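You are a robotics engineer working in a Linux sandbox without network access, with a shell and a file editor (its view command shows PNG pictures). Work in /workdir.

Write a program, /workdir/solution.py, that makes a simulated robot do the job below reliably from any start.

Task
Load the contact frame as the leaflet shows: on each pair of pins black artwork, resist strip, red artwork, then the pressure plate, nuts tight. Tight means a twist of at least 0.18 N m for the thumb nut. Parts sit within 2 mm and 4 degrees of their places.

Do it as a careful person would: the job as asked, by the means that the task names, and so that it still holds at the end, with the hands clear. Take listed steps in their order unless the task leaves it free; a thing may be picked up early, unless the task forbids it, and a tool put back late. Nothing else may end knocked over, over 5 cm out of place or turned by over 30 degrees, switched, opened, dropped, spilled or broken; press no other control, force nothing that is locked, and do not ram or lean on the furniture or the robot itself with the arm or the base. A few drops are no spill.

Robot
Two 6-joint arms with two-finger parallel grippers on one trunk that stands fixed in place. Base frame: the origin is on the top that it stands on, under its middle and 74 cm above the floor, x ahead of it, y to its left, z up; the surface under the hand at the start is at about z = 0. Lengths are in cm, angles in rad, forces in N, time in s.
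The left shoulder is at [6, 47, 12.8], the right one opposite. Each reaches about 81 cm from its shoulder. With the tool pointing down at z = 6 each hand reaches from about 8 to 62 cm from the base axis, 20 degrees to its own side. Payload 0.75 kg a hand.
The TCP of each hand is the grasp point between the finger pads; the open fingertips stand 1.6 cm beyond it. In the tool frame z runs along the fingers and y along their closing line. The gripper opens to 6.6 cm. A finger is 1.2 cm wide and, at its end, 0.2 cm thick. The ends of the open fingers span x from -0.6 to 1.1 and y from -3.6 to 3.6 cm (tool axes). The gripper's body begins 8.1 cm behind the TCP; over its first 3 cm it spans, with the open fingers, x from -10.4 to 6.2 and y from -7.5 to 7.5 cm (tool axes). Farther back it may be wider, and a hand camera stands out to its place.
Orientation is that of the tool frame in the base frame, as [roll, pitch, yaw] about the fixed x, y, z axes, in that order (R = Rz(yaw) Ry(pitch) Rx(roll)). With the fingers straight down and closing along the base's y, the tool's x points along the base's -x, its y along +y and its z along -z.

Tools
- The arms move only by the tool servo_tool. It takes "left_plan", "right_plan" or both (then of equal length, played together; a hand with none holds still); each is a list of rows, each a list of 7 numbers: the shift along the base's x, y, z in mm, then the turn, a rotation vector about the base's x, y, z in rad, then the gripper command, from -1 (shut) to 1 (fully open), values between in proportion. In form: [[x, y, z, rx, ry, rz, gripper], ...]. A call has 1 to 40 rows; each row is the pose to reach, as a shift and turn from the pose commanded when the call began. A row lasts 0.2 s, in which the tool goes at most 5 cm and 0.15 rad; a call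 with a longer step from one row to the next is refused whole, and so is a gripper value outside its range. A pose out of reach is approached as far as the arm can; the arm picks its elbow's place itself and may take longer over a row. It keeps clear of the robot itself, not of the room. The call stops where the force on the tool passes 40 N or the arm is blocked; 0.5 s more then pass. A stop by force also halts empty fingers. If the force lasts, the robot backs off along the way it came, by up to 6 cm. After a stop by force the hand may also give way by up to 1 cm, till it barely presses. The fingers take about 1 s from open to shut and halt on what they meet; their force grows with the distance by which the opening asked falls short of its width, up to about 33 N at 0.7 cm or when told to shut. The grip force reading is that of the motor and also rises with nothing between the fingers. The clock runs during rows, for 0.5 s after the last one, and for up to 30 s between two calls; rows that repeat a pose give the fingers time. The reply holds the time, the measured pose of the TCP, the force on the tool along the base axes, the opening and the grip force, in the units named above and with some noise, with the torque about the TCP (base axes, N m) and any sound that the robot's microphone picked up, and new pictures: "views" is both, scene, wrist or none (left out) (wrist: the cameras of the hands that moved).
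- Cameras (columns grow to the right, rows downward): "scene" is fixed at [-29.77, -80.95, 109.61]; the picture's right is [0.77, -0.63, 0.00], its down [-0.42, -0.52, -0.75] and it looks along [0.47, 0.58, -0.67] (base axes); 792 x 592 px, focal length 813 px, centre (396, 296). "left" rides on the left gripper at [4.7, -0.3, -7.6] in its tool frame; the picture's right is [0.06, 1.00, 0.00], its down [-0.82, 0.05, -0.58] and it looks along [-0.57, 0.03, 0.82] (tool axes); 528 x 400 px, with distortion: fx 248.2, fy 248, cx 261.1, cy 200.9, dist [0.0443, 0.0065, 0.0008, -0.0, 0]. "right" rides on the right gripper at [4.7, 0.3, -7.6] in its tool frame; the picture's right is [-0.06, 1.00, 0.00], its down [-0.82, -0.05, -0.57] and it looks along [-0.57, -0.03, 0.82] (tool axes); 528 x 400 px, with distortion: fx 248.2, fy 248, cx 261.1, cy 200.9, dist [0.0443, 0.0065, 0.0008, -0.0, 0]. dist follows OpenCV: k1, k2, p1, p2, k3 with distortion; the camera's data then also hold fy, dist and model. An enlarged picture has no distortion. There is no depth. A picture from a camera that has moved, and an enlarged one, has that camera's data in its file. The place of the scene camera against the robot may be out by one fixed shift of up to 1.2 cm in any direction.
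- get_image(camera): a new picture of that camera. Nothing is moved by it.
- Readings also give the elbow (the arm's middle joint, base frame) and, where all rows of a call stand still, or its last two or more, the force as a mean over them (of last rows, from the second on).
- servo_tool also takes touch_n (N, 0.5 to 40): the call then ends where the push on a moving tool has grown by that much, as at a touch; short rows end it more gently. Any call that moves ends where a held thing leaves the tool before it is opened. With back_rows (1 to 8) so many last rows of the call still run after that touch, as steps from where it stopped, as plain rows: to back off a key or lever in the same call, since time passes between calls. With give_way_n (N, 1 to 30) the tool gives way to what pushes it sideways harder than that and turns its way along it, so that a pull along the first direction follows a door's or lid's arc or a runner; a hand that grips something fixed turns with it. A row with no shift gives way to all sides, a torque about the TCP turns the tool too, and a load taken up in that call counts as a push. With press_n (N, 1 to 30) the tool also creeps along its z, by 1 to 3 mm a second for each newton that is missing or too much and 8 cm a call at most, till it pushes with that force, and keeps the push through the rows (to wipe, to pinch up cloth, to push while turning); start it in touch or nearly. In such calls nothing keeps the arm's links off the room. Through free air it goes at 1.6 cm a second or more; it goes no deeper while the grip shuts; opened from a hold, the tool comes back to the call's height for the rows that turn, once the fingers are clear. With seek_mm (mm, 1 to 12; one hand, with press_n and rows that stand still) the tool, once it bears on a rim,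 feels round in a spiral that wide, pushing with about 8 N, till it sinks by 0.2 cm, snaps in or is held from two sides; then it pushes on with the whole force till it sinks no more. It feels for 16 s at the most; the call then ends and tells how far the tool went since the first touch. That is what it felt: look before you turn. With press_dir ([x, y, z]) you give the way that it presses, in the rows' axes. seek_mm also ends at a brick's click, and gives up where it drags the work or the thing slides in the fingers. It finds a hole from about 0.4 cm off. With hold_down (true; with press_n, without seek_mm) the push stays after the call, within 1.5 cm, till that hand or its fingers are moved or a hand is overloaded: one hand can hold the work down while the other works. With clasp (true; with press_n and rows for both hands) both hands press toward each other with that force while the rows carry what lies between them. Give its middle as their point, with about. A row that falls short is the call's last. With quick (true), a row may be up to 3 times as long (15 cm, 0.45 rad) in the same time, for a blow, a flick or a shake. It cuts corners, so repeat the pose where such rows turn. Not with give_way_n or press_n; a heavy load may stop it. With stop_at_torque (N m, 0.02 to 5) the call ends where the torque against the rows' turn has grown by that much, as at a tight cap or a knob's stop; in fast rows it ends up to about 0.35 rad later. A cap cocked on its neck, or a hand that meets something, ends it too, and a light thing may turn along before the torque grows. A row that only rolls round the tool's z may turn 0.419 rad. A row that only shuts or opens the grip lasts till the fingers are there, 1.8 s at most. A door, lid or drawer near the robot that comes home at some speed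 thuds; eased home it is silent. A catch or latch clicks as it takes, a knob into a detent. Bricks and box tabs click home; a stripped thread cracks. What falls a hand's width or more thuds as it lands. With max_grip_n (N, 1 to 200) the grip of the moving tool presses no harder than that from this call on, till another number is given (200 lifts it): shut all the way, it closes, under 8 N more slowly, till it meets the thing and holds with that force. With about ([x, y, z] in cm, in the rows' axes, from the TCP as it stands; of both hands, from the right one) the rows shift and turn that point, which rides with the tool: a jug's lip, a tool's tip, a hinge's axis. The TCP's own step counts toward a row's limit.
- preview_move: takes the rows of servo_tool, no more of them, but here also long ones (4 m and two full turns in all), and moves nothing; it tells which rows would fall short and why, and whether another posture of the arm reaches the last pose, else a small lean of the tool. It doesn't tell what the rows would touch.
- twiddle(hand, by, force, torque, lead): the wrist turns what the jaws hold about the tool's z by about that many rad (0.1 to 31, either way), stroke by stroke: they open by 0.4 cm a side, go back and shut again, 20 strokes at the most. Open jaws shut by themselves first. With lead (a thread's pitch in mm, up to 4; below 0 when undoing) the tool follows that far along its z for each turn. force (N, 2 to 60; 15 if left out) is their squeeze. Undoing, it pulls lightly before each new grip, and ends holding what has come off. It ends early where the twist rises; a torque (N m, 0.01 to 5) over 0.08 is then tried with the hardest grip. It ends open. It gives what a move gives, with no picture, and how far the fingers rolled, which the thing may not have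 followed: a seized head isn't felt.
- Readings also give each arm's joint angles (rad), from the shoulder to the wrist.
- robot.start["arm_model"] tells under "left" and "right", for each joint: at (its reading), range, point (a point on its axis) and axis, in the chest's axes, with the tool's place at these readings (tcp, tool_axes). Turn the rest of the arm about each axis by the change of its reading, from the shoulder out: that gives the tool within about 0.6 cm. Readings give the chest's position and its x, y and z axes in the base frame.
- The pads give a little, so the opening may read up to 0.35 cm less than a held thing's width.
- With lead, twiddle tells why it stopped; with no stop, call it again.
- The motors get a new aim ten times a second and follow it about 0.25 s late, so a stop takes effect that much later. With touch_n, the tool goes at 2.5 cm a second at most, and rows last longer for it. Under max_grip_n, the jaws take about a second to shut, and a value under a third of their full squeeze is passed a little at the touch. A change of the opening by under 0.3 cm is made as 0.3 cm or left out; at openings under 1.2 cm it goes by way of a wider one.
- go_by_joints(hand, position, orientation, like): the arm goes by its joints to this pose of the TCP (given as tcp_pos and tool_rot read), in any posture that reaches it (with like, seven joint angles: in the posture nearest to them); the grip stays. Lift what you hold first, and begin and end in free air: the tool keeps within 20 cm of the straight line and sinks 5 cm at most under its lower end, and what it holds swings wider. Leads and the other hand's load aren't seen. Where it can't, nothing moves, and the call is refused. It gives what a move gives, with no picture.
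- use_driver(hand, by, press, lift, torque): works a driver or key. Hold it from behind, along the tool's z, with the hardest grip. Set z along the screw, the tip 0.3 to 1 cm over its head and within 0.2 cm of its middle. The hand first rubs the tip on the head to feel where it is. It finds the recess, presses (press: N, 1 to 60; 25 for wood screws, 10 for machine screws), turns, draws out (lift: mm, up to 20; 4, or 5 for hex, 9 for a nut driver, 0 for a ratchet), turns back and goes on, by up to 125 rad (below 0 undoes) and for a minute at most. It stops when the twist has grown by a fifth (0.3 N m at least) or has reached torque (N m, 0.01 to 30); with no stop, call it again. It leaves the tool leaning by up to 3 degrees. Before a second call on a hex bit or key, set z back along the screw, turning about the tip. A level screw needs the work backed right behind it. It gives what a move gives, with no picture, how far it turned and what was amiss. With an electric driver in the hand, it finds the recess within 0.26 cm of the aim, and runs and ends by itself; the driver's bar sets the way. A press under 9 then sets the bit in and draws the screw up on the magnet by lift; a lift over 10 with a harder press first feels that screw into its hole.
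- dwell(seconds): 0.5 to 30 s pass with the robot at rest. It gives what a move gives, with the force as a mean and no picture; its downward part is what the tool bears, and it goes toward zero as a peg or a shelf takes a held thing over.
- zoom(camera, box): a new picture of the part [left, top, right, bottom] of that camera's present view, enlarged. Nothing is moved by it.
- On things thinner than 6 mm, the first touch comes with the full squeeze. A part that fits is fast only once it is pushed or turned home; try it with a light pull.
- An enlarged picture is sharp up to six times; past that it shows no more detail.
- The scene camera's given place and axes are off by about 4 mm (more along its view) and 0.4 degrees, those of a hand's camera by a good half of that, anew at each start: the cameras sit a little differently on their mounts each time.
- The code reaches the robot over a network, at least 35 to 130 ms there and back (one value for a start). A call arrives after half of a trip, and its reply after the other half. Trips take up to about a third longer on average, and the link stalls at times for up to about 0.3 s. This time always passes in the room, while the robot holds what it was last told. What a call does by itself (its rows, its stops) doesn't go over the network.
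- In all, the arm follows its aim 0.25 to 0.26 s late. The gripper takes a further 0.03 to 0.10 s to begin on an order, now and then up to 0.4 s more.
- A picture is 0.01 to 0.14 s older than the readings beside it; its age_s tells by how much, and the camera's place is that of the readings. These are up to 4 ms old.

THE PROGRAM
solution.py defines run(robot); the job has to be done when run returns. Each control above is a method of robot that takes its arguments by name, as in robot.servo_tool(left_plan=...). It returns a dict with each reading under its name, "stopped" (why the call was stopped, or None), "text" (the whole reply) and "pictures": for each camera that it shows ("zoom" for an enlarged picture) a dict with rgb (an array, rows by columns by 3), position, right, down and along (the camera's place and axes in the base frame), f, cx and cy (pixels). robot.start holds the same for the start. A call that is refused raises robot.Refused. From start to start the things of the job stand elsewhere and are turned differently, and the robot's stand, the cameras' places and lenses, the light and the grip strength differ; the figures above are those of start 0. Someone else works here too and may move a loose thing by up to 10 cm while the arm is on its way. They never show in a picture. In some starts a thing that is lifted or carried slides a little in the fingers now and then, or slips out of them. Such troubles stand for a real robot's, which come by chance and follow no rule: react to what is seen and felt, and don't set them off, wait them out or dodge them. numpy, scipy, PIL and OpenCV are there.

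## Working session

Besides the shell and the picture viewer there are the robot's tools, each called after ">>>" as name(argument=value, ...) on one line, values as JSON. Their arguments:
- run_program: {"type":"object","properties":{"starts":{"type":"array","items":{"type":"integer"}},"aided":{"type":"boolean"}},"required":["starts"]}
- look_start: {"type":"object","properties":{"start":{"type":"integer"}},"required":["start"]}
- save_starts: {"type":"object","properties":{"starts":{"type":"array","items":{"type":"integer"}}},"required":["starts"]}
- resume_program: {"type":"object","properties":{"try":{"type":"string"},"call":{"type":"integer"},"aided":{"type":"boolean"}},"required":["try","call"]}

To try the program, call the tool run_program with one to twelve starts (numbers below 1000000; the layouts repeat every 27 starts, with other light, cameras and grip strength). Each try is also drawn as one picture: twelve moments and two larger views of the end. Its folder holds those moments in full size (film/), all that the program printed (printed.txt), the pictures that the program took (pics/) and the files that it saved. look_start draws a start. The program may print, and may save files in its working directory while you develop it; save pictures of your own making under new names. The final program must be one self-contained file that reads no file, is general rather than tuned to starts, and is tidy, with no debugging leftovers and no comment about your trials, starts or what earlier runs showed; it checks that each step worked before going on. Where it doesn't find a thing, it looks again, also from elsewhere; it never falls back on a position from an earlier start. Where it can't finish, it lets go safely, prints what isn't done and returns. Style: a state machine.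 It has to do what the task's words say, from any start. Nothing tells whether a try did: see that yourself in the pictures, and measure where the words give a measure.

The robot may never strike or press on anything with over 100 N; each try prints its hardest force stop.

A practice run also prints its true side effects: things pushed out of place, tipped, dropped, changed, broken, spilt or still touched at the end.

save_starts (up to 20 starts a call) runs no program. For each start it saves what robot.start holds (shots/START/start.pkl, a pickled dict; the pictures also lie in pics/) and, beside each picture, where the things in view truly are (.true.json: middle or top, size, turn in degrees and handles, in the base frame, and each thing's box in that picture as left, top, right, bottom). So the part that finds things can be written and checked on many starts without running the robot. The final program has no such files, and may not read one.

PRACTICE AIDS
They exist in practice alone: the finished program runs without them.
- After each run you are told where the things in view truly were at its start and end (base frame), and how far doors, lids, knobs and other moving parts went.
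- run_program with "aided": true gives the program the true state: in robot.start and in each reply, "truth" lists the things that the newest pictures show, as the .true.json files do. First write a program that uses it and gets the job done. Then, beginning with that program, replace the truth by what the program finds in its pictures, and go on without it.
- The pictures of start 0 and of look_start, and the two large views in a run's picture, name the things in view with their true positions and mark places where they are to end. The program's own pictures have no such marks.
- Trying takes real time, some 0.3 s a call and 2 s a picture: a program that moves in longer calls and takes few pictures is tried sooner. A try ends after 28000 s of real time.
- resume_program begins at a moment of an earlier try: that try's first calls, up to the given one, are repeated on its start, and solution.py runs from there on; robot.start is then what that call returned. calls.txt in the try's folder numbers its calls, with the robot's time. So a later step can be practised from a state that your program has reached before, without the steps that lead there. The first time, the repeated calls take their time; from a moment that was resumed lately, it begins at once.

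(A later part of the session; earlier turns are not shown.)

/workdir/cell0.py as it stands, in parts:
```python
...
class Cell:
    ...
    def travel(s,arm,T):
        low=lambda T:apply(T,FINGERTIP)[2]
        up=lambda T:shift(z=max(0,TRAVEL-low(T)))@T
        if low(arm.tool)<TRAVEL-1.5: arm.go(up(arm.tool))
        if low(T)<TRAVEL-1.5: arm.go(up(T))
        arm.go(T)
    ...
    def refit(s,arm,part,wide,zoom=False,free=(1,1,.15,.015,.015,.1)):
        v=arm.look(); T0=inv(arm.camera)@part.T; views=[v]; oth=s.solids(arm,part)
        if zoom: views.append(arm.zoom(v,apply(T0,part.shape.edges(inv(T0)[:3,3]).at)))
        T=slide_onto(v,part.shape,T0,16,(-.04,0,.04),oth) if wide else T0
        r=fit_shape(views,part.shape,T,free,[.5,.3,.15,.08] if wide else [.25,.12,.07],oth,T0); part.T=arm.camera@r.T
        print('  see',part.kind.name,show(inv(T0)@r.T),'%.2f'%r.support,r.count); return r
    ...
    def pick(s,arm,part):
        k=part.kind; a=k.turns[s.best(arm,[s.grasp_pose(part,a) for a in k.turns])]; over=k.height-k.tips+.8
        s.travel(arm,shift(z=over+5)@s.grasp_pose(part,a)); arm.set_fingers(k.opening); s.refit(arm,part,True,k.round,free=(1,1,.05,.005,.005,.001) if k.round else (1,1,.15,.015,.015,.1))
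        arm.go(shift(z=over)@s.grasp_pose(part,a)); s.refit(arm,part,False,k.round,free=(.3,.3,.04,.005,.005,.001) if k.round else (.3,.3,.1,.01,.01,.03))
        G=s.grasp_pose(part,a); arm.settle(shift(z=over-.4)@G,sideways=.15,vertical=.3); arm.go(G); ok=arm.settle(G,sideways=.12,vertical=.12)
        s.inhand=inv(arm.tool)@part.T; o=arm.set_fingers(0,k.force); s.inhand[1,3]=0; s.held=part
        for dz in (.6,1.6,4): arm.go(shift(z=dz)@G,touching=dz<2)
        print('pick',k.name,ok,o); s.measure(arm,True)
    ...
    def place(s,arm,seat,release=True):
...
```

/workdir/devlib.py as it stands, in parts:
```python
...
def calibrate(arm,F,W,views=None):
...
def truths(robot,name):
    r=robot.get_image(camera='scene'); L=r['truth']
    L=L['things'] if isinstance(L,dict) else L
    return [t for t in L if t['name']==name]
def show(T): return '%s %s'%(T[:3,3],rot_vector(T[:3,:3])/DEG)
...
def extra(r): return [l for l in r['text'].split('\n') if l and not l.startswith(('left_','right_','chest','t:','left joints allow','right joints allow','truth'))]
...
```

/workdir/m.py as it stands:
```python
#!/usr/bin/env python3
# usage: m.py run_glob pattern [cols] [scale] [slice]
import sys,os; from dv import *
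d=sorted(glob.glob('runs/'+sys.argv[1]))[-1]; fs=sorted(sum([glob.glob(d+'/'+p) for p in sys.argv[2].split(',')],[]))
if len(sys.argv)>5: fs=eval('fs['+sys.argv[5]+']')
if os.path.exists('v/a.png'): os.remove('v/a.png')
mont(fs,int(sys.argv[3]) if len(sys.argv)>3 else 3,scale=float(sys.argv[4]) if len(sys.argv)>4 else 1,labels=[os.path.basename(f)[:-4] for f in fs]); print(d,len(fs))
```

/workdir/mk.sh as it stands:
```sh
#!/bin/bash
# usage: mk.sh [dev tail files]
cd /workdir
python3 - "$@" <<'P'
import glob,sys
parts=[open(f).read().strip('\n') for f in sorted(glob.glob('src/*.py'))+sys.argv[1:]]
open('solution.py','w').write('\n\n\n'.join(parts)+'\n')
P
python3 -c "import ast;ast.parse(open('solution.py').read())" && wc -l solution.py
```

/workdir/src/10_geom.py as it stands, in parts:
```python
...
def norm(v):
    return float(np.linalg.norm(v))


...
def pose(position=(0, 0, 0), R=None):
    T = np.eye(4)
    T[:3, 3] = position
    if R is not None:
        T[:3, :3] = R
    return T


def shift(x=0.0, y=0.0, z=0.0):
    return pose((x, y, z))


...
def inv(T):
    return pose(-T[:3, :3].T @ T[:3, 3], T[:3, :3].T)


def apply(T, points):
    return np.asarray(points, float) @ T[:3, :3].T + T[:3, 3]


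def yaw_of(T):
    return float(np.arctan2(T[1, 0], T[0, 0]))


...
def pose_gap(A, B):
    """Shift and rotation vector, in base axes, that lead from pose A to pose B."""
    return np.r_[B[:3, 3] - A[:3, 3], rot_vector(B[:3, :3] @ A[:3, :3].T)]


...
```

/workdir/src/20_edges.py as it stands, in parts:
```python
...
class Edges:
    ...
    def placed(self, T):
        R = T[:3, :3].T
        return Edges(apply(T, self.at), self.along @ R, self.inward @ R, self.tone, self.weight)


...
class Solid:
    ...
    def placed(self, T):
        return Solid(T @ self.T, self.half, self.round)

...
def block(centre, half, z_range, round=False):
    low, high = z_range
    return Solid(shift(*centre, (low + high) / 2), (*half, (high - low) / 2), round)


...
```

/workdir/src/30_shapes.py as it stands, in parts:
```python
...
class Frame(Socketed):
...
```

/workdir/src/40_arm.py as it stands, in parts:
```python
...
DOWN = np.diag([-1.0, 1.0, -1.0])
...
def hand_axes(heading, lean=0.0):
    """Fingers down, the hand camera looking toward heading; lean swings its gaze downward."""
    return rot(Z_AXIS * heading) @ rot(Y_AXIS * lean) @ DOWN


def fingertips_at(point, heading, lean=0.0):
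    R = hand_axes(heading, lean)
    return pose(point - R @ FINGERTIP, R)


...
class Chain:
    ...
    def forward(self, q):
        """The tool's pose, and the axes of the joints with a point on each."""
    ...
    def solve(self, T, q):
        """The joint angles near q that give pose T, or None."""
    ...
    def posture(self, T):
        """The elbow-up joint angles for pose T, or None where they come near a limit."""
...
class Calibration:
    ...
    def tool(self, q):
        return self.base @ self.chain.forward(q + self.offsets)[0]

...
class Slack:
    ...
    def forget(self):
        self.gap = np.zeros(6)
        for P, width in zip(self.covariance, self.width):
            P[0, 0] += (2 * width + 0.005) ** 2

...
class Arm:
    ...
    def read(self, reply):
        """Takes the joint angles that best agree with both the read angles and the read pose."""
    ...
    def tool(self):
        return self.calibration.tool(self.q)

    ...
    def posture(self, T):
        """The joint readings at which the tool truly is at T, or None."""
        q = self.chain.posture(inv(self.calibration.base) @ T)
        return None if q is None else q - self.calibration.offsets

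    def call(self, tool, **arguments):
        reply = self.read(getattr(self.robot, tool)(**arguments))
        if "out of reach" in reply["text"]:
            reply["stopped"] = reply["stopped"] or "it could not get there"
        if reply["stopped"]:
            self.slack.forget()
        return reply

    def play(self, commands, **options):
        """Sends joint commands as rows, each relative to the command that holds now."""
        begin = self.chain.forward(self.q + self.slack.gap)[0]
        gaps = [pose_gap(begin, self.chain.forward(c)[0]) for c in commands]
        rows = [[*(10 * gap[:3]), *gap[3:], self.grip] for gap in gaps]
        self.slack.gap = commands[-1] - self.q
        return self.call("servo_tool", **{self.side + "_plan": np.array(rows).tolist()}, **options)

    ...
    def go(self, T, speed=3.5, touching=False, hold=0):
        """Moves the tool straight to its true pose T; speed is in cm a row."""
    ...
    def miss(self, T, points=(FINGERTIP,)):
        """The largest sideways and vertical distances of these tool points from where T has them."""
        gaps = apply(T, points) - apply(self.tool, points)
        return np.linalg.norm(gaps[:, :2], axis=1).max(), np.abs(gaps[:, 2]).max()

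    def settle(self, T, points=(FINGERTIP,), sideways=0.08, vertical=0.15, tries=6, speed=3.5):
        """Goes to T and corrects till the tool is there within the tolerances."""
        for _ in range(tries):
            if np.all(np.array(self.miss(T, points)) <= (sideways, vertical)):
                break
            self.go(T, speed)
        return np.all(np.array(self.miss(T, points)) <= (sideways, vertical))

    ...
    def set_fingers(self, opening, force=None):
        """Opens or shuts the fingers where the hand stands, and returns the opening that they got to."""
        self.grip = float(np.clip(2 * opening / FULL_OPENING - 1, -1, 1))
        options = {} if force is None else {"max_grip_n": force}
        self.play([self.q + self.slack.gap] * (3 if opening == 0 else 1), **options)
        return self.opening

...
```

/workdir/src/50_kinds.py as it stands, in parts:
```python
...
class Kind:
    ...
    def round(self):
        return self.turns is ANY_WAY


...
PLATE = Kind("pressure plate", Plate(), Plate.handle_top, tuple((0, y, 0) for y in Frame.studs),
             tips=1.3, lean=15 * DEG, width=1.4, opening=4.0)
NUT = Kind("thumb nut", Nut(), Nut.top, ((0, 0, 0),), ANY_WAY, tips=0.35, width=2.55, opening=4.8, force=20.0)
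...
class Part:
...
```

View /workdir/v/a.png

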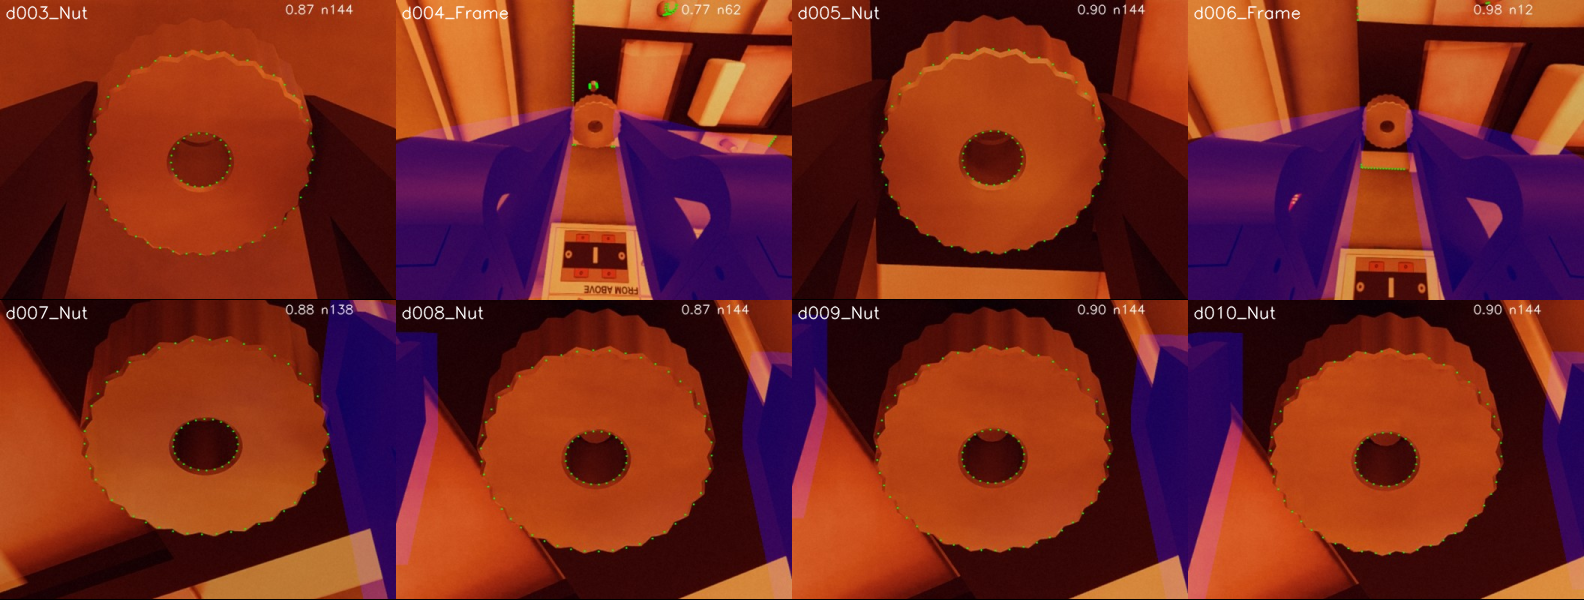

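```bash
cd /workdir && cat > e10.py <<'E'
def run(robot):
    now=robot.start; robot.start=pickle.load(open('/workdir/shots/18/start.pkl','rb'))
    C=Cell(robot); L=C.L; L.read(robot.dwell(seconds=.5)); L.slack.forget(); DEBUG['on']=False
    L.go(shift(z=10)@L.tool)
    C.frame.shape.filled=[0,1,2,3]
    for i in (4,5,6,7): C.seats[i].part=Part(C.seats[i].kind,np.eye(4))
    C.seats[10].at=(0,0,2.9); C.seats[10].part=Part(PLATE,np.eye(4)); C.frame.shape.body=Frame.body+[so.placed(shift(*x.at)) for x in C.seats if x.part for so in x.part.shape.solids]+[block((0,0),(4.2,11.8),(2.9,3.7))]
    calibrate(L,C.frame.shape,C.frame.T)
    print('mount',show(inv(L.calibration.given_mount)@L.calibration.mount))
    p=np.array([25.4,14,3.85]); R=hand_axes(0)
    at=lambda x,z=0:pose(p+(0,0,z)-R@(x,0,1.62),R)
    C.travel(L,at(0,3)); L.set_fingers(2.2)
    for x in (0,.3,.5,.7,.9,1.1,0,-.3,-.5,-.7,-.9):
        L.settle(at(x),((x,0,1.62),),.04,.08); a=apply(inv(L.tool),p); o=L.set_fingers(0,8); b=apply(inv(L.tool),p)
        print(x,a,o,b,[t['centre'] for t in truths(robot,'register pin')][:1]); L.set_fingers(2.2)
E
./mk.sh devlib.py cell0.py e10.py
```

```text
1043 solution.py
```

>>> resume_program(try="020_start18", call=389, aided=true)

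```text
start 18: the program ran to its end; ended at 489 s after 114 calls; force stops 0; side effects: none; picture: runs/024_start18/film.png
truly, at the start (base frame, cm): register pin middle [15.9, 38.4, 2.1], turned 98.0 degrees; register pin middle [16.5, 34.4, 2.1], turned 98.0 degrees; register pin middle [17.0, 30.5, 2.1], turned 98.0 degrees; register pin middle [17.6, 26.5, 2.1], turned 98.0 degrees; bottom artwork middle [32.5, 45.4, 1.6], turned -11.0 degrees; resist strip middle [48.2, 42.4, 1.5], turned -11.0 degrees; top artwork middle [40.3, 43.9, 1.6], turned -11.0 degrees; bottom artwork middle [34.4, -3.1, 1.6], turned -3.0 degrees; resist strip middle [26.5, -2.6, 1.5], turned -3.0 degrees; top artwork middle [42.4, -3.5, 1.6], turned -3.0 degrees; pressure plate middle [45.9, 19.4, 1.7], turned -86.0 degrees; thumb nut middle [10.2, 11.0, 0.8], turned -78.0 degrees; thumb nut middle [16.2, 8.3, 0.8], turned -15.0 degrees; leaflet middle [59.9, -51.0, 13.3], turned -90.0 degrees; spacer sleeve middle [42.5, -33.0, 1.6], turned 90.0 degrees; spacer sleeve middle [36.5, -33.0, 1.6], turned 90.0 degrees
truly, at the end (base frame, cm): register pin middle [25.4, 14.0, 2.9], turned 78.0 degrees; register pin middle [36.6, 14.0, 2.9], turned 101.0 degrees; register pin middle [25.4, 24.0, 2.9], turned 114.0 degrees; register pin middle [36.6, 24.0, 2.9], turned 126.0 degrees; bottom artwork middle [31.0, 24.0, 2.6], turned -90.0 degrees; resist strip middle [31.0, 24.0, 2.8], turned -90.0 degrees; top artwork middle [40.3, 43.9, 1.6], turned -11.0 degrees; bottom artwork middle [31.0, 14.0, 2.6], turned -90.0 degrees; resist strip middle [31.1, 14.0, 2.8], turned -90.0 degrees; top artwork middle [42.4, -3.5, 1.6], turned -3.0 degrees; pressure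 plate middle [31.0, 19.1, 4.6], turned -90.0 degrees; thumb nut middle [10.2, 11.0, 0.8], turned -78.0 degrees; thumb nut middle [16.2, 8.3, 0.8], turned -15.0 degrees; contact frame base middle [31.0, 19.0, 2.7], turned -90.0 degrees; artwork rest middle [34.4, -3.1, 0.7], turned -93.0 degrees; register pin holder middle [16.8, 32.6, 0.7], turned -82.0 degrees
offsets [ 0.33 -0.6   0.16 -0.79 -1.52 -0.68]
mount [-0.22  0.09 -0.17] [-0.09  0.05  0.09]
0 [0.02 0.01 1.59] 0.74 [0.05 0.1  1.58] [[25.4, 14.0, 2.9]]
0.3 [0.3  0.02 1.63] 0.69 [0.41 0.13 1.77] [[25.4, 13.9, 2.9]]
0.5 [0.49 0.02 1.59] 0.68 [0.59 0.   1.59] [[25.4, 14.0, 2.9]]
0.7 [0.68 0.02 1.69] 0.71 [0.72 0.03 1.71] [[25.4, 14.0, 2.9]]
0.9 [0.88 0.   1.59] 0.68 [0.94 0.03 1.66] [[25.4, 14.0, 2.9]]
1.1 [ 1.06 -0.01  1.66] 0.73 [ 0.95 -0.13  1.55] [[25.4, 14.1, 2.9]]
0 [ 0.05 -0.01  1.59] 0.73 [0.06 0.03 1.53] [[25.4, 14.0, 2.9]]
-0.3 [-0.29  0.01  1.66] 0.73 [-0.18 -0.06  1.64] [[25.4, 14.0, 2.9]]
-0.5 [-0.53 -0.13  1.59] 0.0 [-0.7  -0.17  1.49] [[25.5, 14.1, 2.9]]
-0.7 [-0.63 -0.04  1.61] 0.0 [-0.71  0.05  1.62] [[25.4, 14.0, 2.9]]
-0.9 [-0.84  0.03  1.57] 0.0 [-0.71  0.18  1.54] [[25.5, 14.0, 2.9]]
```

```bash
cd /workdir && cat > e9.py <<'E'
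def nut_truth(r):
    t=[t for t in r['truth'] if t['name']=='thumb nut' and t['centre'][2]>3]
    return [(x['centre'],x['yaw'],x['tilt']) for x in t]
def roll(L,to,step=.4,**o):
    c=L.q; n=int(abs(to-c[5])/step)+1
    return L.play([np.r_[c[:5],a] for a in np.linspace(c[5],to,n+1)],**o)
def run(robot):
    now=robot.start; robot.start=pickle.load(open('/workdir/shots/18/start.pkl','rb'))
    C=Cell(robot); L=C.L; L.read(robot.dwell(seconds=.5)); L.slack.forget(); DEBUG['on']=False
    L.go(shift(z=10)@L.tool)
    C.frame.shape.filled=[0,1,2,3]
    for i in (4,5,6,7): C.seats[i].part=Part(C.seats[i].kind,np.eye(4))
    C.seats[10].at=(0,0,2.9); C.seats[10].part=Part(PLATE,np.eye(4)); C.frame.shape.body=Frame.body+[so.placed(shift(*x.at)) for x in C.seats if x.part for so in x.part.shape.solids]+[block((0,0),(4.2,11.8),(2.9,3.7))]
    calibrate(L,C.frame.shape,C.frame.T); DEBUG['on']=True
    NUT.back=.1
    C.best=lambda arm,poses:3
    nut=Part(NUT,shift(16.2,8.3,0))
    C.pick(L,nut); C.best=lambda arm,poses:21; seat=C.seats[11]; seat.at=(0,-10,3.7); seat.entry=1.7; C.place(L,seat,False)
    print('inhand',show(C.inhand))
    nut.T=L.tool@C.inhand; C.held=None; P=np.array((.12,0,1.62)); n=0
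    for i in range(14):
        a=apply(L.tool,P)
        r=roll(L,-2.7,stop_at_torque=.3); print(i,'roll',r['stopped'],'%.2f'%L.q[5],r['left_wrist_torque'],r['left_wrist_force'],r['left_opening'],a,apply(L.tool,P))
        print('   ',nut_truth(robot.get_image(camera='scene')),r['t'])
        if r['stopped']: 
            n+=1
            if n>1: break
        L.set_fingers(4.0); roll(L,2.7)
        nut.T[:3,:3]=np.eye(3); C.refit(L,nut,False,True,free=(.2,.2,.15,.005,.005,.001))
        R=hand_axes(yaw_of(L.tool)+np.pi); G=pose(nut.at+(0,0,.35)-R@P,R)
        ok=L.settle(G,(P,),.05,.12); print('   nut',nut.at,'settle',ok,np.array(L.miss(G)),L.set_fingers(0,15))
E
./mk.sh devlib.py cell0.py e9.py
```

```text
1059 solution.py
```

>>> resume_program(try="020_start18", call=389, aided=true)

```text
start 18: the program ran to its end; ended at 684 s after 237 calls; force stops 0; side effects: none; picture: runs/025_start18/film.png
truly, at the start (base frame, cm): register pin middle [15.9, 38.4, 2.1], turned 98.0 degrees; register pin middle [16.5, 34.4, 2.1], turned 98.0 degrees; register pin middle [17.0, 30.5, 2.1], turned 98.0 degrees; register pin middle [17.6, 26.5, 2.1], turned 98.0 degrees; bottom artwork middle [32.5, 45.4, 1.6], turned -11.0 degrees; resist strip middle [48.2, 42.4, 1.5], turned -11.0 degrees; top artwork middle [40.3, 43.9, 1.6], turned -11.0 degrees; bottom artwork middle [34.4, -3.1, 1.6], turned -3.0 degrees; resist strip middle [26.5, -2.6, 1.5], turned -3.0 degrees; top artwork middle [42.4, -3.5, 1.6], turned -3.0 degrees; pressure plate middle [45.9, 19.4, 1.7], turned -86.0 degrees; thumb nut middle [10.2, 11.0, 0.8], turned -78.0 degrees; thumb nut middle [16.2, 8.3, 0.8], turned -15.0 degrees; leaflet middle [59.9, -51.0,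 13.3], turned -90.0 degrees; spacer sleeve middle [42.5, -33.0, 1.6], turned 90.0 degrees; spacer sleeve middle [36.5, -33.0, 1.6], turned 90.0 degrees
truly, at the end (base frame, cm): register pin middle [24.9, 14.4, 2.9], turned 77.0 degrees; register pin middle [25.2, 24.4, 2.9], turned 112.0 degrees; register pin middle [36.4, 24.0, 2.9], turned 123.0 degrees; resist strip middle [30.9, 24.2, 2.8], turned -92.0 degrees; top artwork middle [40.3, 43.9, 1.6], turned -11.0 degrees; resist strip middle [30.6, 14.2, 2.8], turned -92.0 degrees; top artwork middle [42.4, -3.5, 1.6], turned -3.0 degrees; pressure plate middle [30.7, 19.3, 4.6], turned -92.0 degrees; thumb nut middle [10.2, 11.0, 0.8], turned -78.0 degrees; thumb nut middle [34.2, 10.9, 4.5], turned 74.0 degrees; contact frame base middle [30.7, 19.2, 2.7], turned -92.0 degrees; artwork rest middle [34.4, -3.1, 0.7], turned -93.0 degrees; leaflet middle [59.9, -51.0, 13.3], turned -90.0 degrees; spacer sleeve middle [42.5, -33.0, 1.6], turned 90.0 degrees; spacer sleeve middle [36.5, -33.0, 1.6], turned 90.0 degrees; bellows cup middle [42.5, -27.5, 2.0], turned -90.0 degrees
5], 74.0, 180)] 517.3
  see thumb nut [-0.01  0.03 -0.05] [ 0.04  0.05 -0.  ] 0.23 144
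   nut [30.91  8.88  4.88] settle True [0.03 0.  ] 0.0
5 roll None -2.67 [0.31, 0.09, 0.01] [6.6, -9.0, 1.0] 0.0 [30.66  8.6   5.24] [30.83  8.54  4.99]
    [([34.0, 10.7, 4.5], 74.0, 180)] 533.2
  see thumb nut [ 0.01 -0.06 -0.02] [ 0.04 -0.03  0.  ] 0.21 144
   nut [30.93  8.82  4.86] settle True [0.05 0.04] 0.0
6 roll None -2.68 [0.21, 0.11, 0.02] [5.9, -10.9, 0.2] 0.0 [30.49  8.55  5.27] [30.7   8.58  5.02]
    [([34.0, 10.7, 4.5], 74.0, 180)] 552.3
  see thumb nut [-0.   -0.08  0.19] [0. 0. 0.] 0.21 138
   nut [30.92  8.73  5.05] settle True [0.03 0.  ] 0.0
7 roll None -2.67 [0.22, 0.08, -0.01] [5.4, -7.2, 0.9] 0.0 [30.77  8.66  5.49] [31.03  8.69  5.48]
    [([33.9, 10.7, 4.5], 74.0, 180)] 567.4
  see thumb nut [ 0.12 -0.01  0.19] [-0.   -0.08 -0.  ] 0.19 144
   nut [31.04  8.72  5.24] settle True [0.04 0.01] 0.07
8 roll None -2.67 [0.1, -0.01, -0.01] [4.9, -8.0, -1.1] 0.07 [30.99  8.69  5.63] [31.13  8.84  5.28]
    [([33.9, 10.7, 4.5], 74.0, 180)] 584.7
  see thumb nut [ 0.08 -0.02 -0.04] [-0.02  0.05 -0.  ] 0.21 144
   nut [31.12  8.7   5.21] settle True [0.03 0.05] 0.0
9 roll None -2.67 [0.27, 0.1, -0.04] [6.0, -8.6, 0.9] 0.0 [31.1   8.76  5.64] [31.21  8.83  5.28]
    [([33.9, 10.7, 4.5], 74.0, 180)] 600.0
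  see thumb nut [ 0.09 -0.01  0.05] [ 0.04  0.02 -0.  ] 0.18 144
   nut [31.22  8.69  5.26] settle False [0.11 0.22] 0.0
10 roll None -2.67 [0.25, 0.08, -0.06] [6.1, -9.3, -0.4] 0.0 [31.29  8.74  5.35] [31.37  8.7   4.88]
    [([33.9, 10.7, 4.5], 74.0, 180)] 618.5
  see thumb nut [ 0.05 -0.09 -0.09] [ 0.03  0.04 -0.  ] 0.15 144
   nut [31.27  8.6   5.17] settle True [0.05 0.01] 0.0
11 roll None -2.67 [0.27, 0.1, 0.01] [7.7, -11.7, 0.2] 0.0 [31.28  8.56  5.51] [31.32  8.62  4.79]
    [([34.0, 10.7, 4.5], 74.0, 180)] 634.6
  see thumb nut [ 0.08 -0.11  0.08] [-0.08  0.04  0.  ] 0.16 144
   nut [31.35  8.49  5.25] settle True [0.02 0.05] 0.0
12 roll None -2.67 [0.23, 0.12, -0.06] [6.8, -10.2, -0.4] 0.0 [31.47  8.38  5.92] [31.48  8.4   5.35]
    [([34.2, 10.9, 4.5], 74.0, 180)] 649.1
  see thumb nut [ 0.19  0.13 -0.03] [ 0.05 -0.02  0.  ] 0.19 144
   nut [31.54  8.62  5.21] settle False [0.05 0.08] 0.0
13 roll None -2.67 [0.27, 0.1, 0.0] [6.9, -10.3, -0.5] 0.0 [31.56  8.52  5.35] [31.69  8.58  4.9 ]
    [([34.2, 10.9, 4.5], 74.0, 180)] 668.6
  see thumb nut [ 0.16 -0.1  -0.01] [-0.07 -0.05  0.  ] 0.24 144
   nut [31.7   8.51  5.2 ] settle False [0.1  0.09] 0.0
```

```bash
cd /workdir && head -32 runs/025_start18/printed.txt | cut -c1-250; python3 m.py '025*' 'd*.jpg' 4 0.75 '2:14'
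```

```text
offsets [ 0.25 -0.98  0.31 -0.71 -1.63 -0.89]
  see thumb nut [-0.06  0.01  0.03] [-0.05 -0.05 -0.  ] 0.98 144
  see thumb nut [-0.02  0.02  0.03] [-0.02 -0.05 -0.  ] 0.97 144
pick thumb nut True 2.51
  held [ 0.02  0.04 -0.04] [ 0.11 -1.13  0.  ] 0.88 144 [0.02 0.02 0.02]
  see contact frame [-0.03 -0.03  0.03] [-0.41 -0.19 -0.26] 0.67 86
  held [ 0.01  0.02 -0.02] [ 0.62 -0.14  0.  ] 0.93 144 [0.02 0.02 0.02]
  see contact frame [ 0.08  0.07 -0.03] [0.04 0.18 0.02] 0.86 37
 try [[0.6, -0.7, 1.4]] [-7.] [[0.1, 0.6, -7.0]]
inhand [0.07 0.03 2.06] [-68.02 165.02   0.16]
0 roll None -2.68 [0.14, 0.13, -0.01] [-0.4, 1.9, 1.7] 2.51 [30.98  9.1   5.2 ] [31.35  9.13  5.89]
    [([31.4, 9.1, 6.2], 89.0, 5)] 441.3
  see thumb nut [-0.05 -0.13 -0.02] [ 0.02  0.02 -0.  ] 0.19 144
   nut [30.97  9.    4.74] settle False [0.17 0.3 ] 0.54
1 roll None -2.68 [0.15, 0.22, 0.02] [0.8, -6.1, 3.6] 0.55 [30.94  9.23  4.52] [30.64  9.04  4.62]
    [([33.8, 9.4, 4.5], 76.0, 180)] 459.6
  see thumb nut [-0.06 -0.15  0.15] [ 0.03 -0.03  0.  ] 0.18 144
   nut [30.91  8.85  4.89] settle False [0.25 0.24] 0.0
2 roll None -2.67 [0.26, 0.07, 0.01] [6.0, -8.8, 0.1] 0.0 [31.17  8.52  5.65] [31.34  8.43  5.48]
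    [([33.9, 10.7, 4.5], 74.0, 180)] 478.8
  see thumb nut [0.03 0.   0.07] [-0.02 -0.02 -0.  ] 0.22 144
   nut [30.93  8.85  4.96] settle False [0.   0.17] 0.0
3 roll None -2.67 [0.26, 0.12, 0.02] [6.1, -9.8, -0.2] 0.0 [30.95  8.82  5.58] [31.08  8.73  5.25]
    [([33.9, 10.7, 4.5], 74.0, 180)] 497.6
  see thumb nut [-0.01  0.   -0.03] [-0.07  0.01 -0.  ] 0.22 144
   nut [30.92  8.85  4.93] settle False [0.14 0.03] 0.01
4 roll None -2.67 [0.22, 0.08, -0.03] [7.4, -9.3, -0.3] 0.01 [30.95  8.47  5.58] [31.13  8.56  5.13]
    [([33.9, 10.7, 4.5], 74.0, 180)] 517.3
  see thumb nut [-0.01  0.03 -0.05] [ 0.04  0.05 -0.  ] 0.23 144
   nut [30.91  8.88  4.88] settle True [0.03 0.  ] 0.0
5 roll None -2.67 [0.31, 0.09, 0.01] [6.6, -9.0, 1.0] 0.0 [30.66  8.6   5.24] [30.83  8.54  4.99]
    [([34.0, 10.7, 4.5], 74.0, 180)] 533.2
runs/025_start18 12
```

View /workdir/v/a.png

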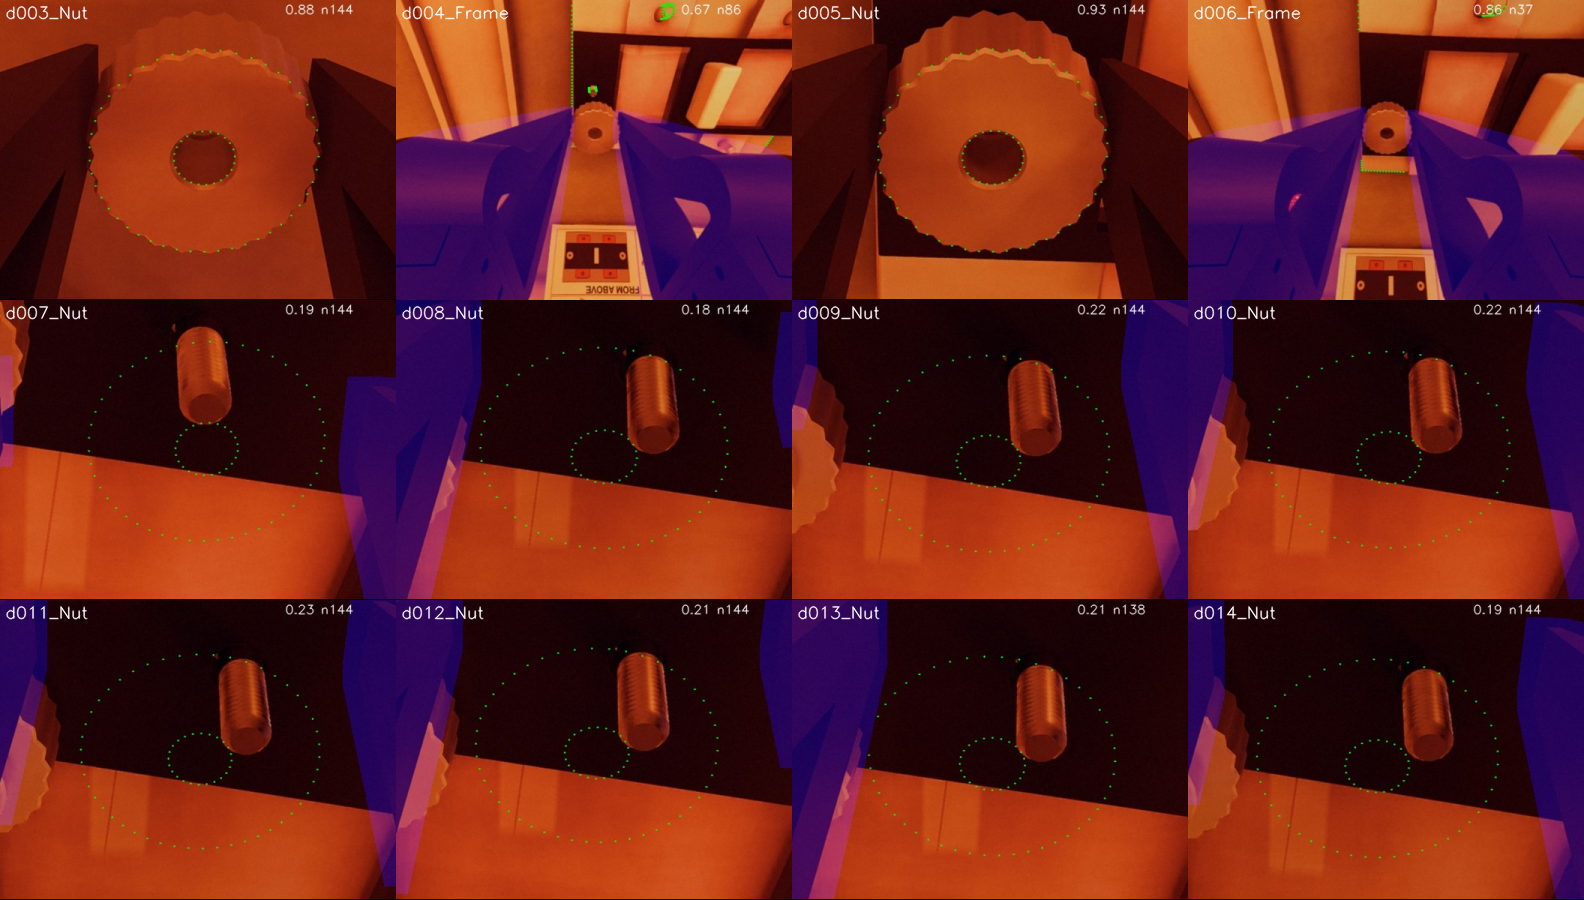

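```bash
cd /workdir && cat > e11.py <<'E'
def roll(L,to,centre,step=.4,**o):
    c=L.q if centre else L.q+L.slack.gap; n=int(abs(to-c[5])/step)+1
    return L.play([np.r_[c[:5],a] for a in np.linspace(c[5],to,n+1)],**o)
def run(robot):
    L=Arm(robot,'left'); T=fingertips_at(np.r_[31,9,16.],-1.0)
    for d in ((0,0,3),(2,0,0),(0,3,-2),(-2,0,2),(0,0,0),(0,0,3),(0,0,0)): L.go(shift(*d)@T)
    print(L.slack.width*1e3)
    def t(name,f):
        q=L.q.copy(); g=L.slack.gap.copy(); p=L.tool[:3,3]; f(); print('%-22s gap %s dq %s dp %s'%(name,(g*1e3)[:5].round(0),((L.q-q)*1e3)[:5].round(0),(10*(L.tool[:3,3]-p)).round(1)))
    def prep(s):
        H=pose(T[:3,3],L.tool[:3,:3]); L.go(shift(z=2*s)@H); L.go(H)
    for s in (1,-1):
        print('from',s)
        prep(s); t('centre only',lambda:L.play([L.q]*3)); t('roll after',lambda:roll(L,-2,False)); t('roll back',lambda:roll(L,2,False))
        prep(s); t('roll, no centre',lambda:roll(L,-2,False)); t('roll back',lambda:roll(L,2,False))
        prep(s); t('roll stop, no centre',lambda:roll(L,-2,False,stop_at_torque=.3)); t('roll back stop',lambda:roll(L,2,False,stop_at_torque=.3))
        prep(s); t('slow roll, no centre',lambda:roll(L,-1,False,.1)); t('roll back',lambda:roll(L,2,False,.1))
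        prep(s); t('wait',lambda:L.call('dwell',seconds=5)); t('fingers',lambda:L.set_fingers(3));t('fingers',lambda:L.set_fingers(6))
E
./mk.sh devlib.py e11.py
```

```text
982 solution.py
```

>>> run_program(starts=[18])

```text
start 18: the program ran to its end; ended at 106 s after 51 calls; force stops 0; side effects: none; picture: runs/026_start18/film.png
truly, at the start (base frame, cm): register pin middle [15.9, 38.4, 2.1], turned 98.0 degrees; register pin middle [16.5, 34.4, 2.1], turned 98.0 degrees; register pin middle [17.0, 30.5, 2.1], turned 98.0 degrees; register pin middle [17.6, 26.5, 2.1], turned 98.0 degrees; bottom artwork middle [32.5, 45.4, 1.6], turned -11.0 degrees; resist strip middle [48.2, 42.4, 1.5], turned -11.0 degrees; top artwork middle [40.3, 43.9, 1.6], turned -11.0 degrees; bottom artwork middle [34.4, -3.1, 1.6], turned -3.0 degrees; resist strip middle [26.5, -2.6, 1.5], turned -3.0 degrees; top artwork middle [42.4, -3.5, 1.6], turned -3.0 degrees; pressure plate middle [45.9, 19.4, 1.7], turned -86.0 degrees; thumb nut middle [10.2, 11.0, 0.8], turned -78.0 degrees; thumb nut middle [16.2, 8.3, 0.8], turned -15.0 degrees; leaflet middle [59.9, -51.0, 13.3], turned -90.0 degrees; spacer sleeve middle [42.5, -33.0, 1.6], turned 90.0 degrees; spacer sleeve middle [36.5, -33.0, 1.6], turned 90.0 degrees
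truly, at the end (base frame, cm): register pin middle [15.9, 38.4, 2.1], turned 98.0 degrees; register pin middle [16.5, 34.4, 2.1], turned 98.0 degrees; register pin middle [17.0, 30.5, 2.1], turned 98.0 degrees; register pin middle [17.6, 26.5, 2.1], turned 98.0 degrees; bottom artwork middle [32.5, 45.4, 1.6], turned -11.0 degrees; resist strip middle [48.2, 42.4, 1.5], turned -11.0 degrees; top artwork middle [40.3, 43.9, 1.6], turned -11.0 degrees; bottom artwork middle [34.4, -3.1, 1.6], turned -3.0 degrees; resist strip middle [26.5, -2.6, 1.5], turned -3.0 degrees; top artwork middle [42.4, -3.5, 1.6], turned -3.0 degrees; pressure plate middle [45.9, 19.4, 1.7], turned -86.0 degrees; thumb nut middle [10.2, 11.0, 0.8], turned -78.0 degrees; thumb nut middle [16.2, 8.3, 0.8], turned -15.0 degrees; contact frame base middle [31.0, 19.0, 2.7], turned -90.0 degrees; artwork rest middle [34.4, -3.1, 0.7], turned -93.0 degrees; leaflet middle [59.9, -51.0, 13.3], turned -90.0 degrees
[ 2.25 18.82  6.12  4.18  4.03  3.69]
from 1
centre only            gap [ -2. -16.   1.   4.   0.] dq [ 0. -0. -0.  0. -1.] dp [ 0.1 -0.2  0. ]
roll after             gap [-0.  0.  0. -0.  1.] dq [ -8.  10. -35.  23.  49.] dp [-1.9  1.   5.9]
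roll back              gap [  8. -10.  35. -23. -47.] dq [ 18.   7.  -9. -48.   7.] dp [ 1.4  0.1 -0.6]
roll, no centre        gap [ -5. -32.  37.  11. -36.] dq [ -0.  -8. -30.   3.  44.] dp [-2.3  2.1 13. ]
roll back              gap [ -5. -24.  67.   8. -80.] dq [ -2.  -3.  45.   5. -56.] dp [  1.   -1.5 -12.2]
roll stop, no centre   gap [ -4. -17.  12.   5. -13.] dq [  1.   7. -51.  -9.  62.] dp [-0.   2.2 12.3]
roll back stop         gap [ -5. -24.  63.  13. -75.] dq [ -3.  -5.  49.  10. -60.] dp [  0.8  -1.6 -12.6]
slow roll, no centre   gap [ -3.  16.  11.   4. -11.] dq [ -7.  43. -54.  13.  63.] dp [ 0.7 -0.2 -3.8]
roll back              gap [  4. -28.  65.  -8. -74.] dq [  3.  -8.  54. -11. -69.] dp [  1.6  -1.1 -12.9]
wait                   gap [ -3. -18.   9.   4.  -6.] dq [ 0. -4.  5.  0. -4.] dp [-0.2  0.3  0.4]
fingers                gap [ -3. -14.   4.   4.  -2.] dq [-0. -1.  0. -2. -0.] dp [0.4 0.4 0.4]
fingers                gap [ -3. -13.   4.   6.  -2.] dq [-0. -0. -0.  1.  2.] dp [-0.3  0.1  0.1]
from -1
centre only            gap [-2. 12. -7.  4.  3.] dq [ 3.  0. -4. -4.  3.] dp [-0.4 -0.5  1.1]
roll after             gap [-3. -0.  4.  4. -3.] dq [  0.  31. -64. -13.  73.] dp [1.9 1.2 5.3]
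roll back              gap [ -3. -31.  68.  17. -75.] dq [ -7. -16.  65.  16. -74.] dp [  0.7  -0.3 -12.6]
roll, no centre        gap [ 1. 12. -5.  5.  2.] dq [  7.  46. -81. -13.  83.] dp [ 0.5 -2.1  3.4]
roll back              gap [ -5. -35.  76.  18. -81.] dq [ -6. -16.  66.  17. -79.] dp [  0.7  -1.5 -13.2]
roll stop, no centre   gap [ -2. -17.  -4.   1.   1.] dq [  4.  19. -78. -18.  82.] dp [ 0.9  1.  15.2]
roll back stop         gap [ -6. -36.  75.  19. -81.] dq [ -6. -13.  58.  21. -72.] dp [  0.6  -2.6 -11.8]
slow roll, no centre   gap [ -3. -21.  -1.   4.   2.] dq [ -9.  14. -77.  14.  91.] dp [-0.2  2.9 16.8]
roll back              gap [  6. -35.  76.  -9. -89.] dq [  5. -23.  77. -12. -89.] dp [  1.1  -1.5 -12.8]
wait                   gap [ -4. -10. -11.   4.  10.] dq [-1. -2. -6. -0.  4.] dp [ 0.4 -0.1  2.6]
fingers                gap [-3. -8. -5.  4.  6.] dq [-1. -1. -0.  0. -0.] dp [0.5 0.2 0.3]
fingers                gap [-2. -8. -5.  3.  6.] dq [-0. -1.  1.  2. -0.] dp [-0.4 -0.   0.3]
```

```bash
cd /workdir && cat > e11.py <<'E'
def run(robot):
    L=Arm(robot,'left'); T=fingertips_at(np.r_[31,9,16.],-1.0)
    for d in ((0,0,3),(0,0,0)): L.go(shift(*d)@T)
    def p(n,r): print(n,np.array(r['left_tcp_pos']),(np.array(r['left_joint angles'])[L.chain.used]*1e3).astype(int),(Rotation.from_euler('xyz',r['left_tool_rot']).as_matrix()[:2,2]*1e3).round(0),extra(r))
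    p('0',robot.dwell(seconds=.5))
    for s in [-1]*3+[1]*6+[-1]*3:
        p(s,robot.servo_tool(left_plan=[[0,0,0,0,0,s*.4*k,1] for k in (1,2)]))
    for s in [-1]*2+[1]*2:
        p(s,robot.servo_tool(left_plan=[[0,0,0,0,0,s*.1*k,1] for k in range(1,9)]))
    for s,n in ((1,6),(-1,12),(1,12),(-1,7),(1,7)):
        p(s*n,robot.servo_tool(left_plan=[[0,0,0,0,0,s*.4*k,1] for k in range(1,n+1)]))
E
./mk.sh devlib.py e11.py
```

```text
975 solution.py
```

>>> run_program(starts=[18])

```text
start 18: the program ran to its end; ended at 37 s after 24 calls; force stops 0; side effects: none; picture: runs/027_start18/film.png
truly, at the start (base frame, cm): register pin middle [15.9, 38.4, 2.1], turned 98.0 degrees; register pin middle [16.5, 34.4, 2.1], turned 98.0 degrees; register pin middle [17.0, 30.5, 2.1], turned 98.0 degrees; register pin middle [17.6, 26.5, 2.1], turned 98.0 degrees; bottom artwork middle [32.5, 45.4, 1.6], turned -11.0 degrees; resist strip middle [48.2, 42.4, 1.5], turned -11.0 degrees; top artwork middle [40.3, 43.9, 1.6], turned -11.0 degrees; bottom artwork middle [34.4, -3.1, 1.6], turned -3.0 degrees; resist strip middle [26.5, -2.6, 1.5], turned -3.0 degrees; top artwork middle [42.4, -3.5, 1.6], turned -3.0 degrees; pressure plate middle [45.9, 19.4, 1.7], turned -86.0 degrees; thumb nut middle [10.2, 11.0, 0.8], turned -78.0 degrees; thumb nut middle [16.2, 8.3, 0.8], turned -15.0 degrees; leaflet middle [59.9, -51.0, 13.3], turned -90.0 degrees; spacer sleeve middle [42.5, -33.0, 1.6], turned 90.0 degrees; spacer sleeve middle [36.5, -33.0, 1.6], turned 90.0 degrees
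truly, at the end (base frame, cm): register pin middle [15.9, 38.4, 2.1], turned 98.0 degrees; register pin middle [16.5, 34.4, 2.1], turned 98.0 degrees; register pin middle [17.0, 30.5, 2.1], turned 98.0 degrees; register pin middle [17.6, 26.5, 2.1], turned 98.0 degrees; bottom artwork middle [32.5, 45.4, 1.6], turned -11.0 degrees; resist strip middle [48.2, 42.4, 1.5], turned -11.0 degrees; top artwork middle [40.3, 43.9, 1.6], turned -11.0 degrees; bottom artwork middle [34.4, -3.1, 1.6], turned -3.0 degrees; resist strip middle [26.5, -2.6, 1.5], turned -3.0 degrees; top artwork middle [42.4, -3.5, 1.6], turned -3.0 degrees; pressure plate middle [45.9, 19.4, 1.7], turned -86.0 degrees; thumb nut middle [10.2, 11.0, 0.8], turned -78.0 degrees; thumb nut middle [16.2, 8.3, 0.8], turned -15.0 degrees; contact frame base middle [31.0, 19.0, 2.7], turned -90.0 degrees; artwork rest middle [34.4, -3.1, 0.7], turned -93.0 degrees; leaflet middle [59.9, -51.0, 13.3], turned -90.0 degrees
0 [30.96  8.77 17.26] [ 991  349 1279    3 1520  -10] [-7.  4.] []
-1 [30.84  8.79 17.45] [ 983  347 1276   26 1529 -810] [-29.  -6.] []
-1 [30.88  8.89 18.4 ] [  976   347  1243    38  1566 -1616] [-41.  -9.] []
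-1 [30.9   8.93 18.6 ] [  979   370  1204    28  1611 -2410] [-49.  19.] []
1 [30.97  8.6  17.89] [  979   370  1229    35  1574 -1634] [-46.   5.] []
1 [31.17  8.67 17.31] [ 977  361 1258   28 1536 -836] [-32.  -5.] []
1 [31.19  8.7  17.3 ] [ 990  356 1267    0 1527  -19] [-3.  6.] []
1 [30.99  8.81 17.39] [1002  354 1267  -26 1534  803] [14. 25.] []
1 [30.99  8.89 18.38] [1006  354 1236  -37 1573 1597] [22. 38.] []
1 [30.87  8.84 18.6 ] [1004  372 1199  -26 1616 2393] [-3. 54.] []
-1 [31.1   8.7  18.09] [1004  372 1216  -35 1587 1620] [11. 47.] []
-1 [31.08  8.63 17.37] [1004  367 1250  -31 1548  817] [16. 34.] []
-1 [31.01  8.58 17.31] [ 997  353 1271   -5 1522    3] [3. 6.] []
-1 [30.94  8.72 17.69] [ 983  351 1262   23 1538 -813] [-25.  -7.] []
-1 [30.92  8.84 18.46] [  976   351  1237    40  1571 -1621] [-43.  -9.] []
1 [31.03  8.66 17.84] [ 981  351 1258   28 1538 -826] [-26. -13.] []
1 [31.17  8.71 17.49] [ 990  349 1271   -2 1522  -10] [1. 1.] []
6 [30.81  8.82 18.67] [1004  370 1201  -26 1614 2391] [-1. 50.] []
-12 [30.95  8.91 18.63] [  979   368  1204    28  1611 -2409] [-47.  19.] []
12 [30.87  8.78 18.58] [1004  374 1197  -26 1616 2389] [-3. 53.] []
-7 [31.06  8.62 17.28] [ 988  354 1269   10 1524 -401] [-14.  -1.] []
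7 [30.84  8.81 18.58] [1004  374 1199  -24 1614 2391] [-4. 52.] []
```

```bash
cd /workdir && python3 -c "
import pickle,numpy as np
for s in list(range(0,14)):
    d=pickle.load(open(f'shots/{s}/start.pkl','rb')); print(s,d['left_tcp_pos'],d['left_tool_rot'],d['right_tcp_pos'],d['right_tool_rot'])
print(d['arm_model']['left']); print(d.keys())
"; grep -rh "commanded" runs/*/printed.txt | cut -c1-300 | sort | uniq | head -20
```

```text
0 [33.2, 38.92, 26.5] [3.138, -0.009, 3.14] [39.59, -47.0, 20.43] [-3.14, -0.01, 3.14]
1 [31.68, 36.15, 34.12] [3.14, -0.005, -3.142] [39.59, -47.02, 20.49] [-3.138, -0.009, -3.14]
2 [31.32, 48.53, 25.62] [-3.141, -0.007, 3.142] [39.57, -47.02, 20.48] [-3.14, -0.011, 3.14]
3 [31.16, 42.72, 33.48] [-3.14, -0.005, 3.141] [39.62, -46.98, 20.51] [3.14, -0.009, 3.14]
4 [36.78, 45.41, 27.15] [3.14, -0.011, 3.14] [39.59, -47.03, 20.5] [-3.14, -0.009, -3.138]
5 [34.21, 36.69, 32.13] [3.136, -0.009, -3.141] [28.96, 0.09, 21.28] [-3.128, -0.007, -3.138]
6 [32.11, 36.54, 24.59] [3.136, -0.007, 3.14] [39.58, -47.02, 20.5] [-3.138, -0.009, 3.142]
7 [33.42, 47.17, 24.91] [3.14, -0.009, -3.14] [39.58, -46.93, 20.45] [3.14, -0.008, -3.138]
8 [34.44, 46.87, 27.0] [3.14, -0.009, -3.142] [28.99, 0.91, 21.3] [-3.129, -0.007, -3.14]
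9 [32.95, 41.65, 26.21] [3.138, -0.009, 3.14] [39.6, -47.04, 20.41] [-3.14, -0.011, -3.138]
10 [34.15, 49.1, 27.32] [-3.14, -0.009, -3.142] [39.57, -47.0, 20.45] [-3.14, -0.011, -3.138]
11 [32.18, 47.96, 24.54] [3.14, -0.009, -3.141] [39.62, -46.95, 20.45] [-3.14, -0.01, -3.14]
12 [33.87, 44.44, 33.72] [-3.142, -0.008, -3.14] [28.96, 0.26, 21.3] [-3.127, -0.007, -3.138]
13 [33.95, 39.69, 28.37] [3.14, -0.01, 3.14] [28.95, 0.94, 21.16] [-3.128, -0.007, -3.14]
{'at': [0.25534, -0.21101, 0.0, 1.6153, 0.00087, 1.74812, 0.25377], 'range': [[-3.05433, 3.05433], [-1.81514, 1.22173], [0.0, 0.0], [0.03491, 3.10669], [-3.05433, 3.05433], [-1.8326, 2.19911], [-3.05433, 3.05433]], 'point': [[6.0, 47.0, -4.8], [6.0, 47.0, 0.0], [6.0, 47.0, 0.0], [5.55, 47.12, 30.59], [24.64, 42.14, 33.9], [34.18, 39.65, 35.56], [34.07, 39.67, 25.08]], 'axis': [[0.0, 0.0, -1.0], [0.2525, 0.9676, 0.0], [0.0, 0.0, 0.0], [0.2525, 0.9676, 0.0], [-0.9542, 0.249, -0.1658], [0.2526, 0.9676, -0.0009], [0.0107, -0.0018, 0.9999]], 'slides': [False, False, False, False, False, False, False], 'tcp': [33.97, 39.68, 15.59], 'tool_axes': [[-1.0, 0.0009, 0.0099], [0.0009, 1.0, 0.0018], [-0.0099, 0.0018, -1.0]]}
dict_keys(['stopped', 'text', 't', 'left_tcp_pos', 'left_tool_rot', 'left_wrist_force', 'left_wrist_torque', 'left_opening', 'left_grasp_force', 'left_joint angles', 'left_elbow', 'right_tcp_pos', 'right_tool_rot', 'right_wrist_force', 'right_wrist_torque', 'right_opening', 'right_grasp_force', 'right_joint angles', 'right_elbow', 'chest position', 'chest axes', 'pictures', 'arm_model'])
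4 roll stopped in row 10 (left hand): the held thing left the tool; the commanded pose is now the measured one 0.92 [-0.21, -0.11, 0.03] [-2.8, 4.7, -0.7] 0.0 [29.67  8.64  4.64] ['stopped in row 10 (left hand): the held thing left the tool; the commanded pose is now the measured one']
```

```bash
cd /workdir && cat > e12.py <<'E'
def run(robot):
    L=Arm(robot,'left'); rng=np.random.default_rng(1); log=[]
    C=pose(L.chain.forward(L.q)[0][:3,3],DOWN); c=L.chain.solve(C,L.q)
    def move(goal):
        nonlocal c
        n=1
        while True:
            cs=np.linspace(c,goal,n+1); P=[L.chain.forward(x)[0] for x in cs]; g=np.array([pose_gap(a,b) for a,b in zip(P,P[1:])])
            if np.linalg.norm(g[:,:3],axis=1).max()<3.5 and np.linalg.norm(g[:,3:],axis=1).max()<.13: break
            n+=1
        if n>38: move(cs[n//2]); return move(goal)
        rows=[[*(10*x[:3]),*x[3:],1] for x in [pose_gap(P[0],p) for p in P[1:]]]
        q0=L.q; r=L.read(robot.servo_tool(left_plan=np.array(rows).tolist())); q1=L.q; L.read(robot.dwell(seconds=.5))
        log.append((c,goal,q0,q1,L.q,r['left_wrist_force'],r['left_wrist_torque'])); c=goal
        if r['stopped']: print(r['stopped'])
    k=0
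    while k<30:
        T=fingertips_at(np.r_[rng.uniform(20,48),rng.uniform(0,45),rng.uniform(14,24)],rng.uniform(-3.1,3.1),rng.uniform(0,.35)); g=L.chain.posture(T)
        if g is None: continue
        k+=1; move(g); s=rng.choice([-1,1],6)
        move(c+s*.06); move(c-s*.06); move(c-s*.01)
    pickle.dump((log,robot.start['arm_model'],robot.start['chest position']),open('log.pkl','wb'))
E
./mk.sh devlib.py e12.py
```

```text
986 solution.py
```

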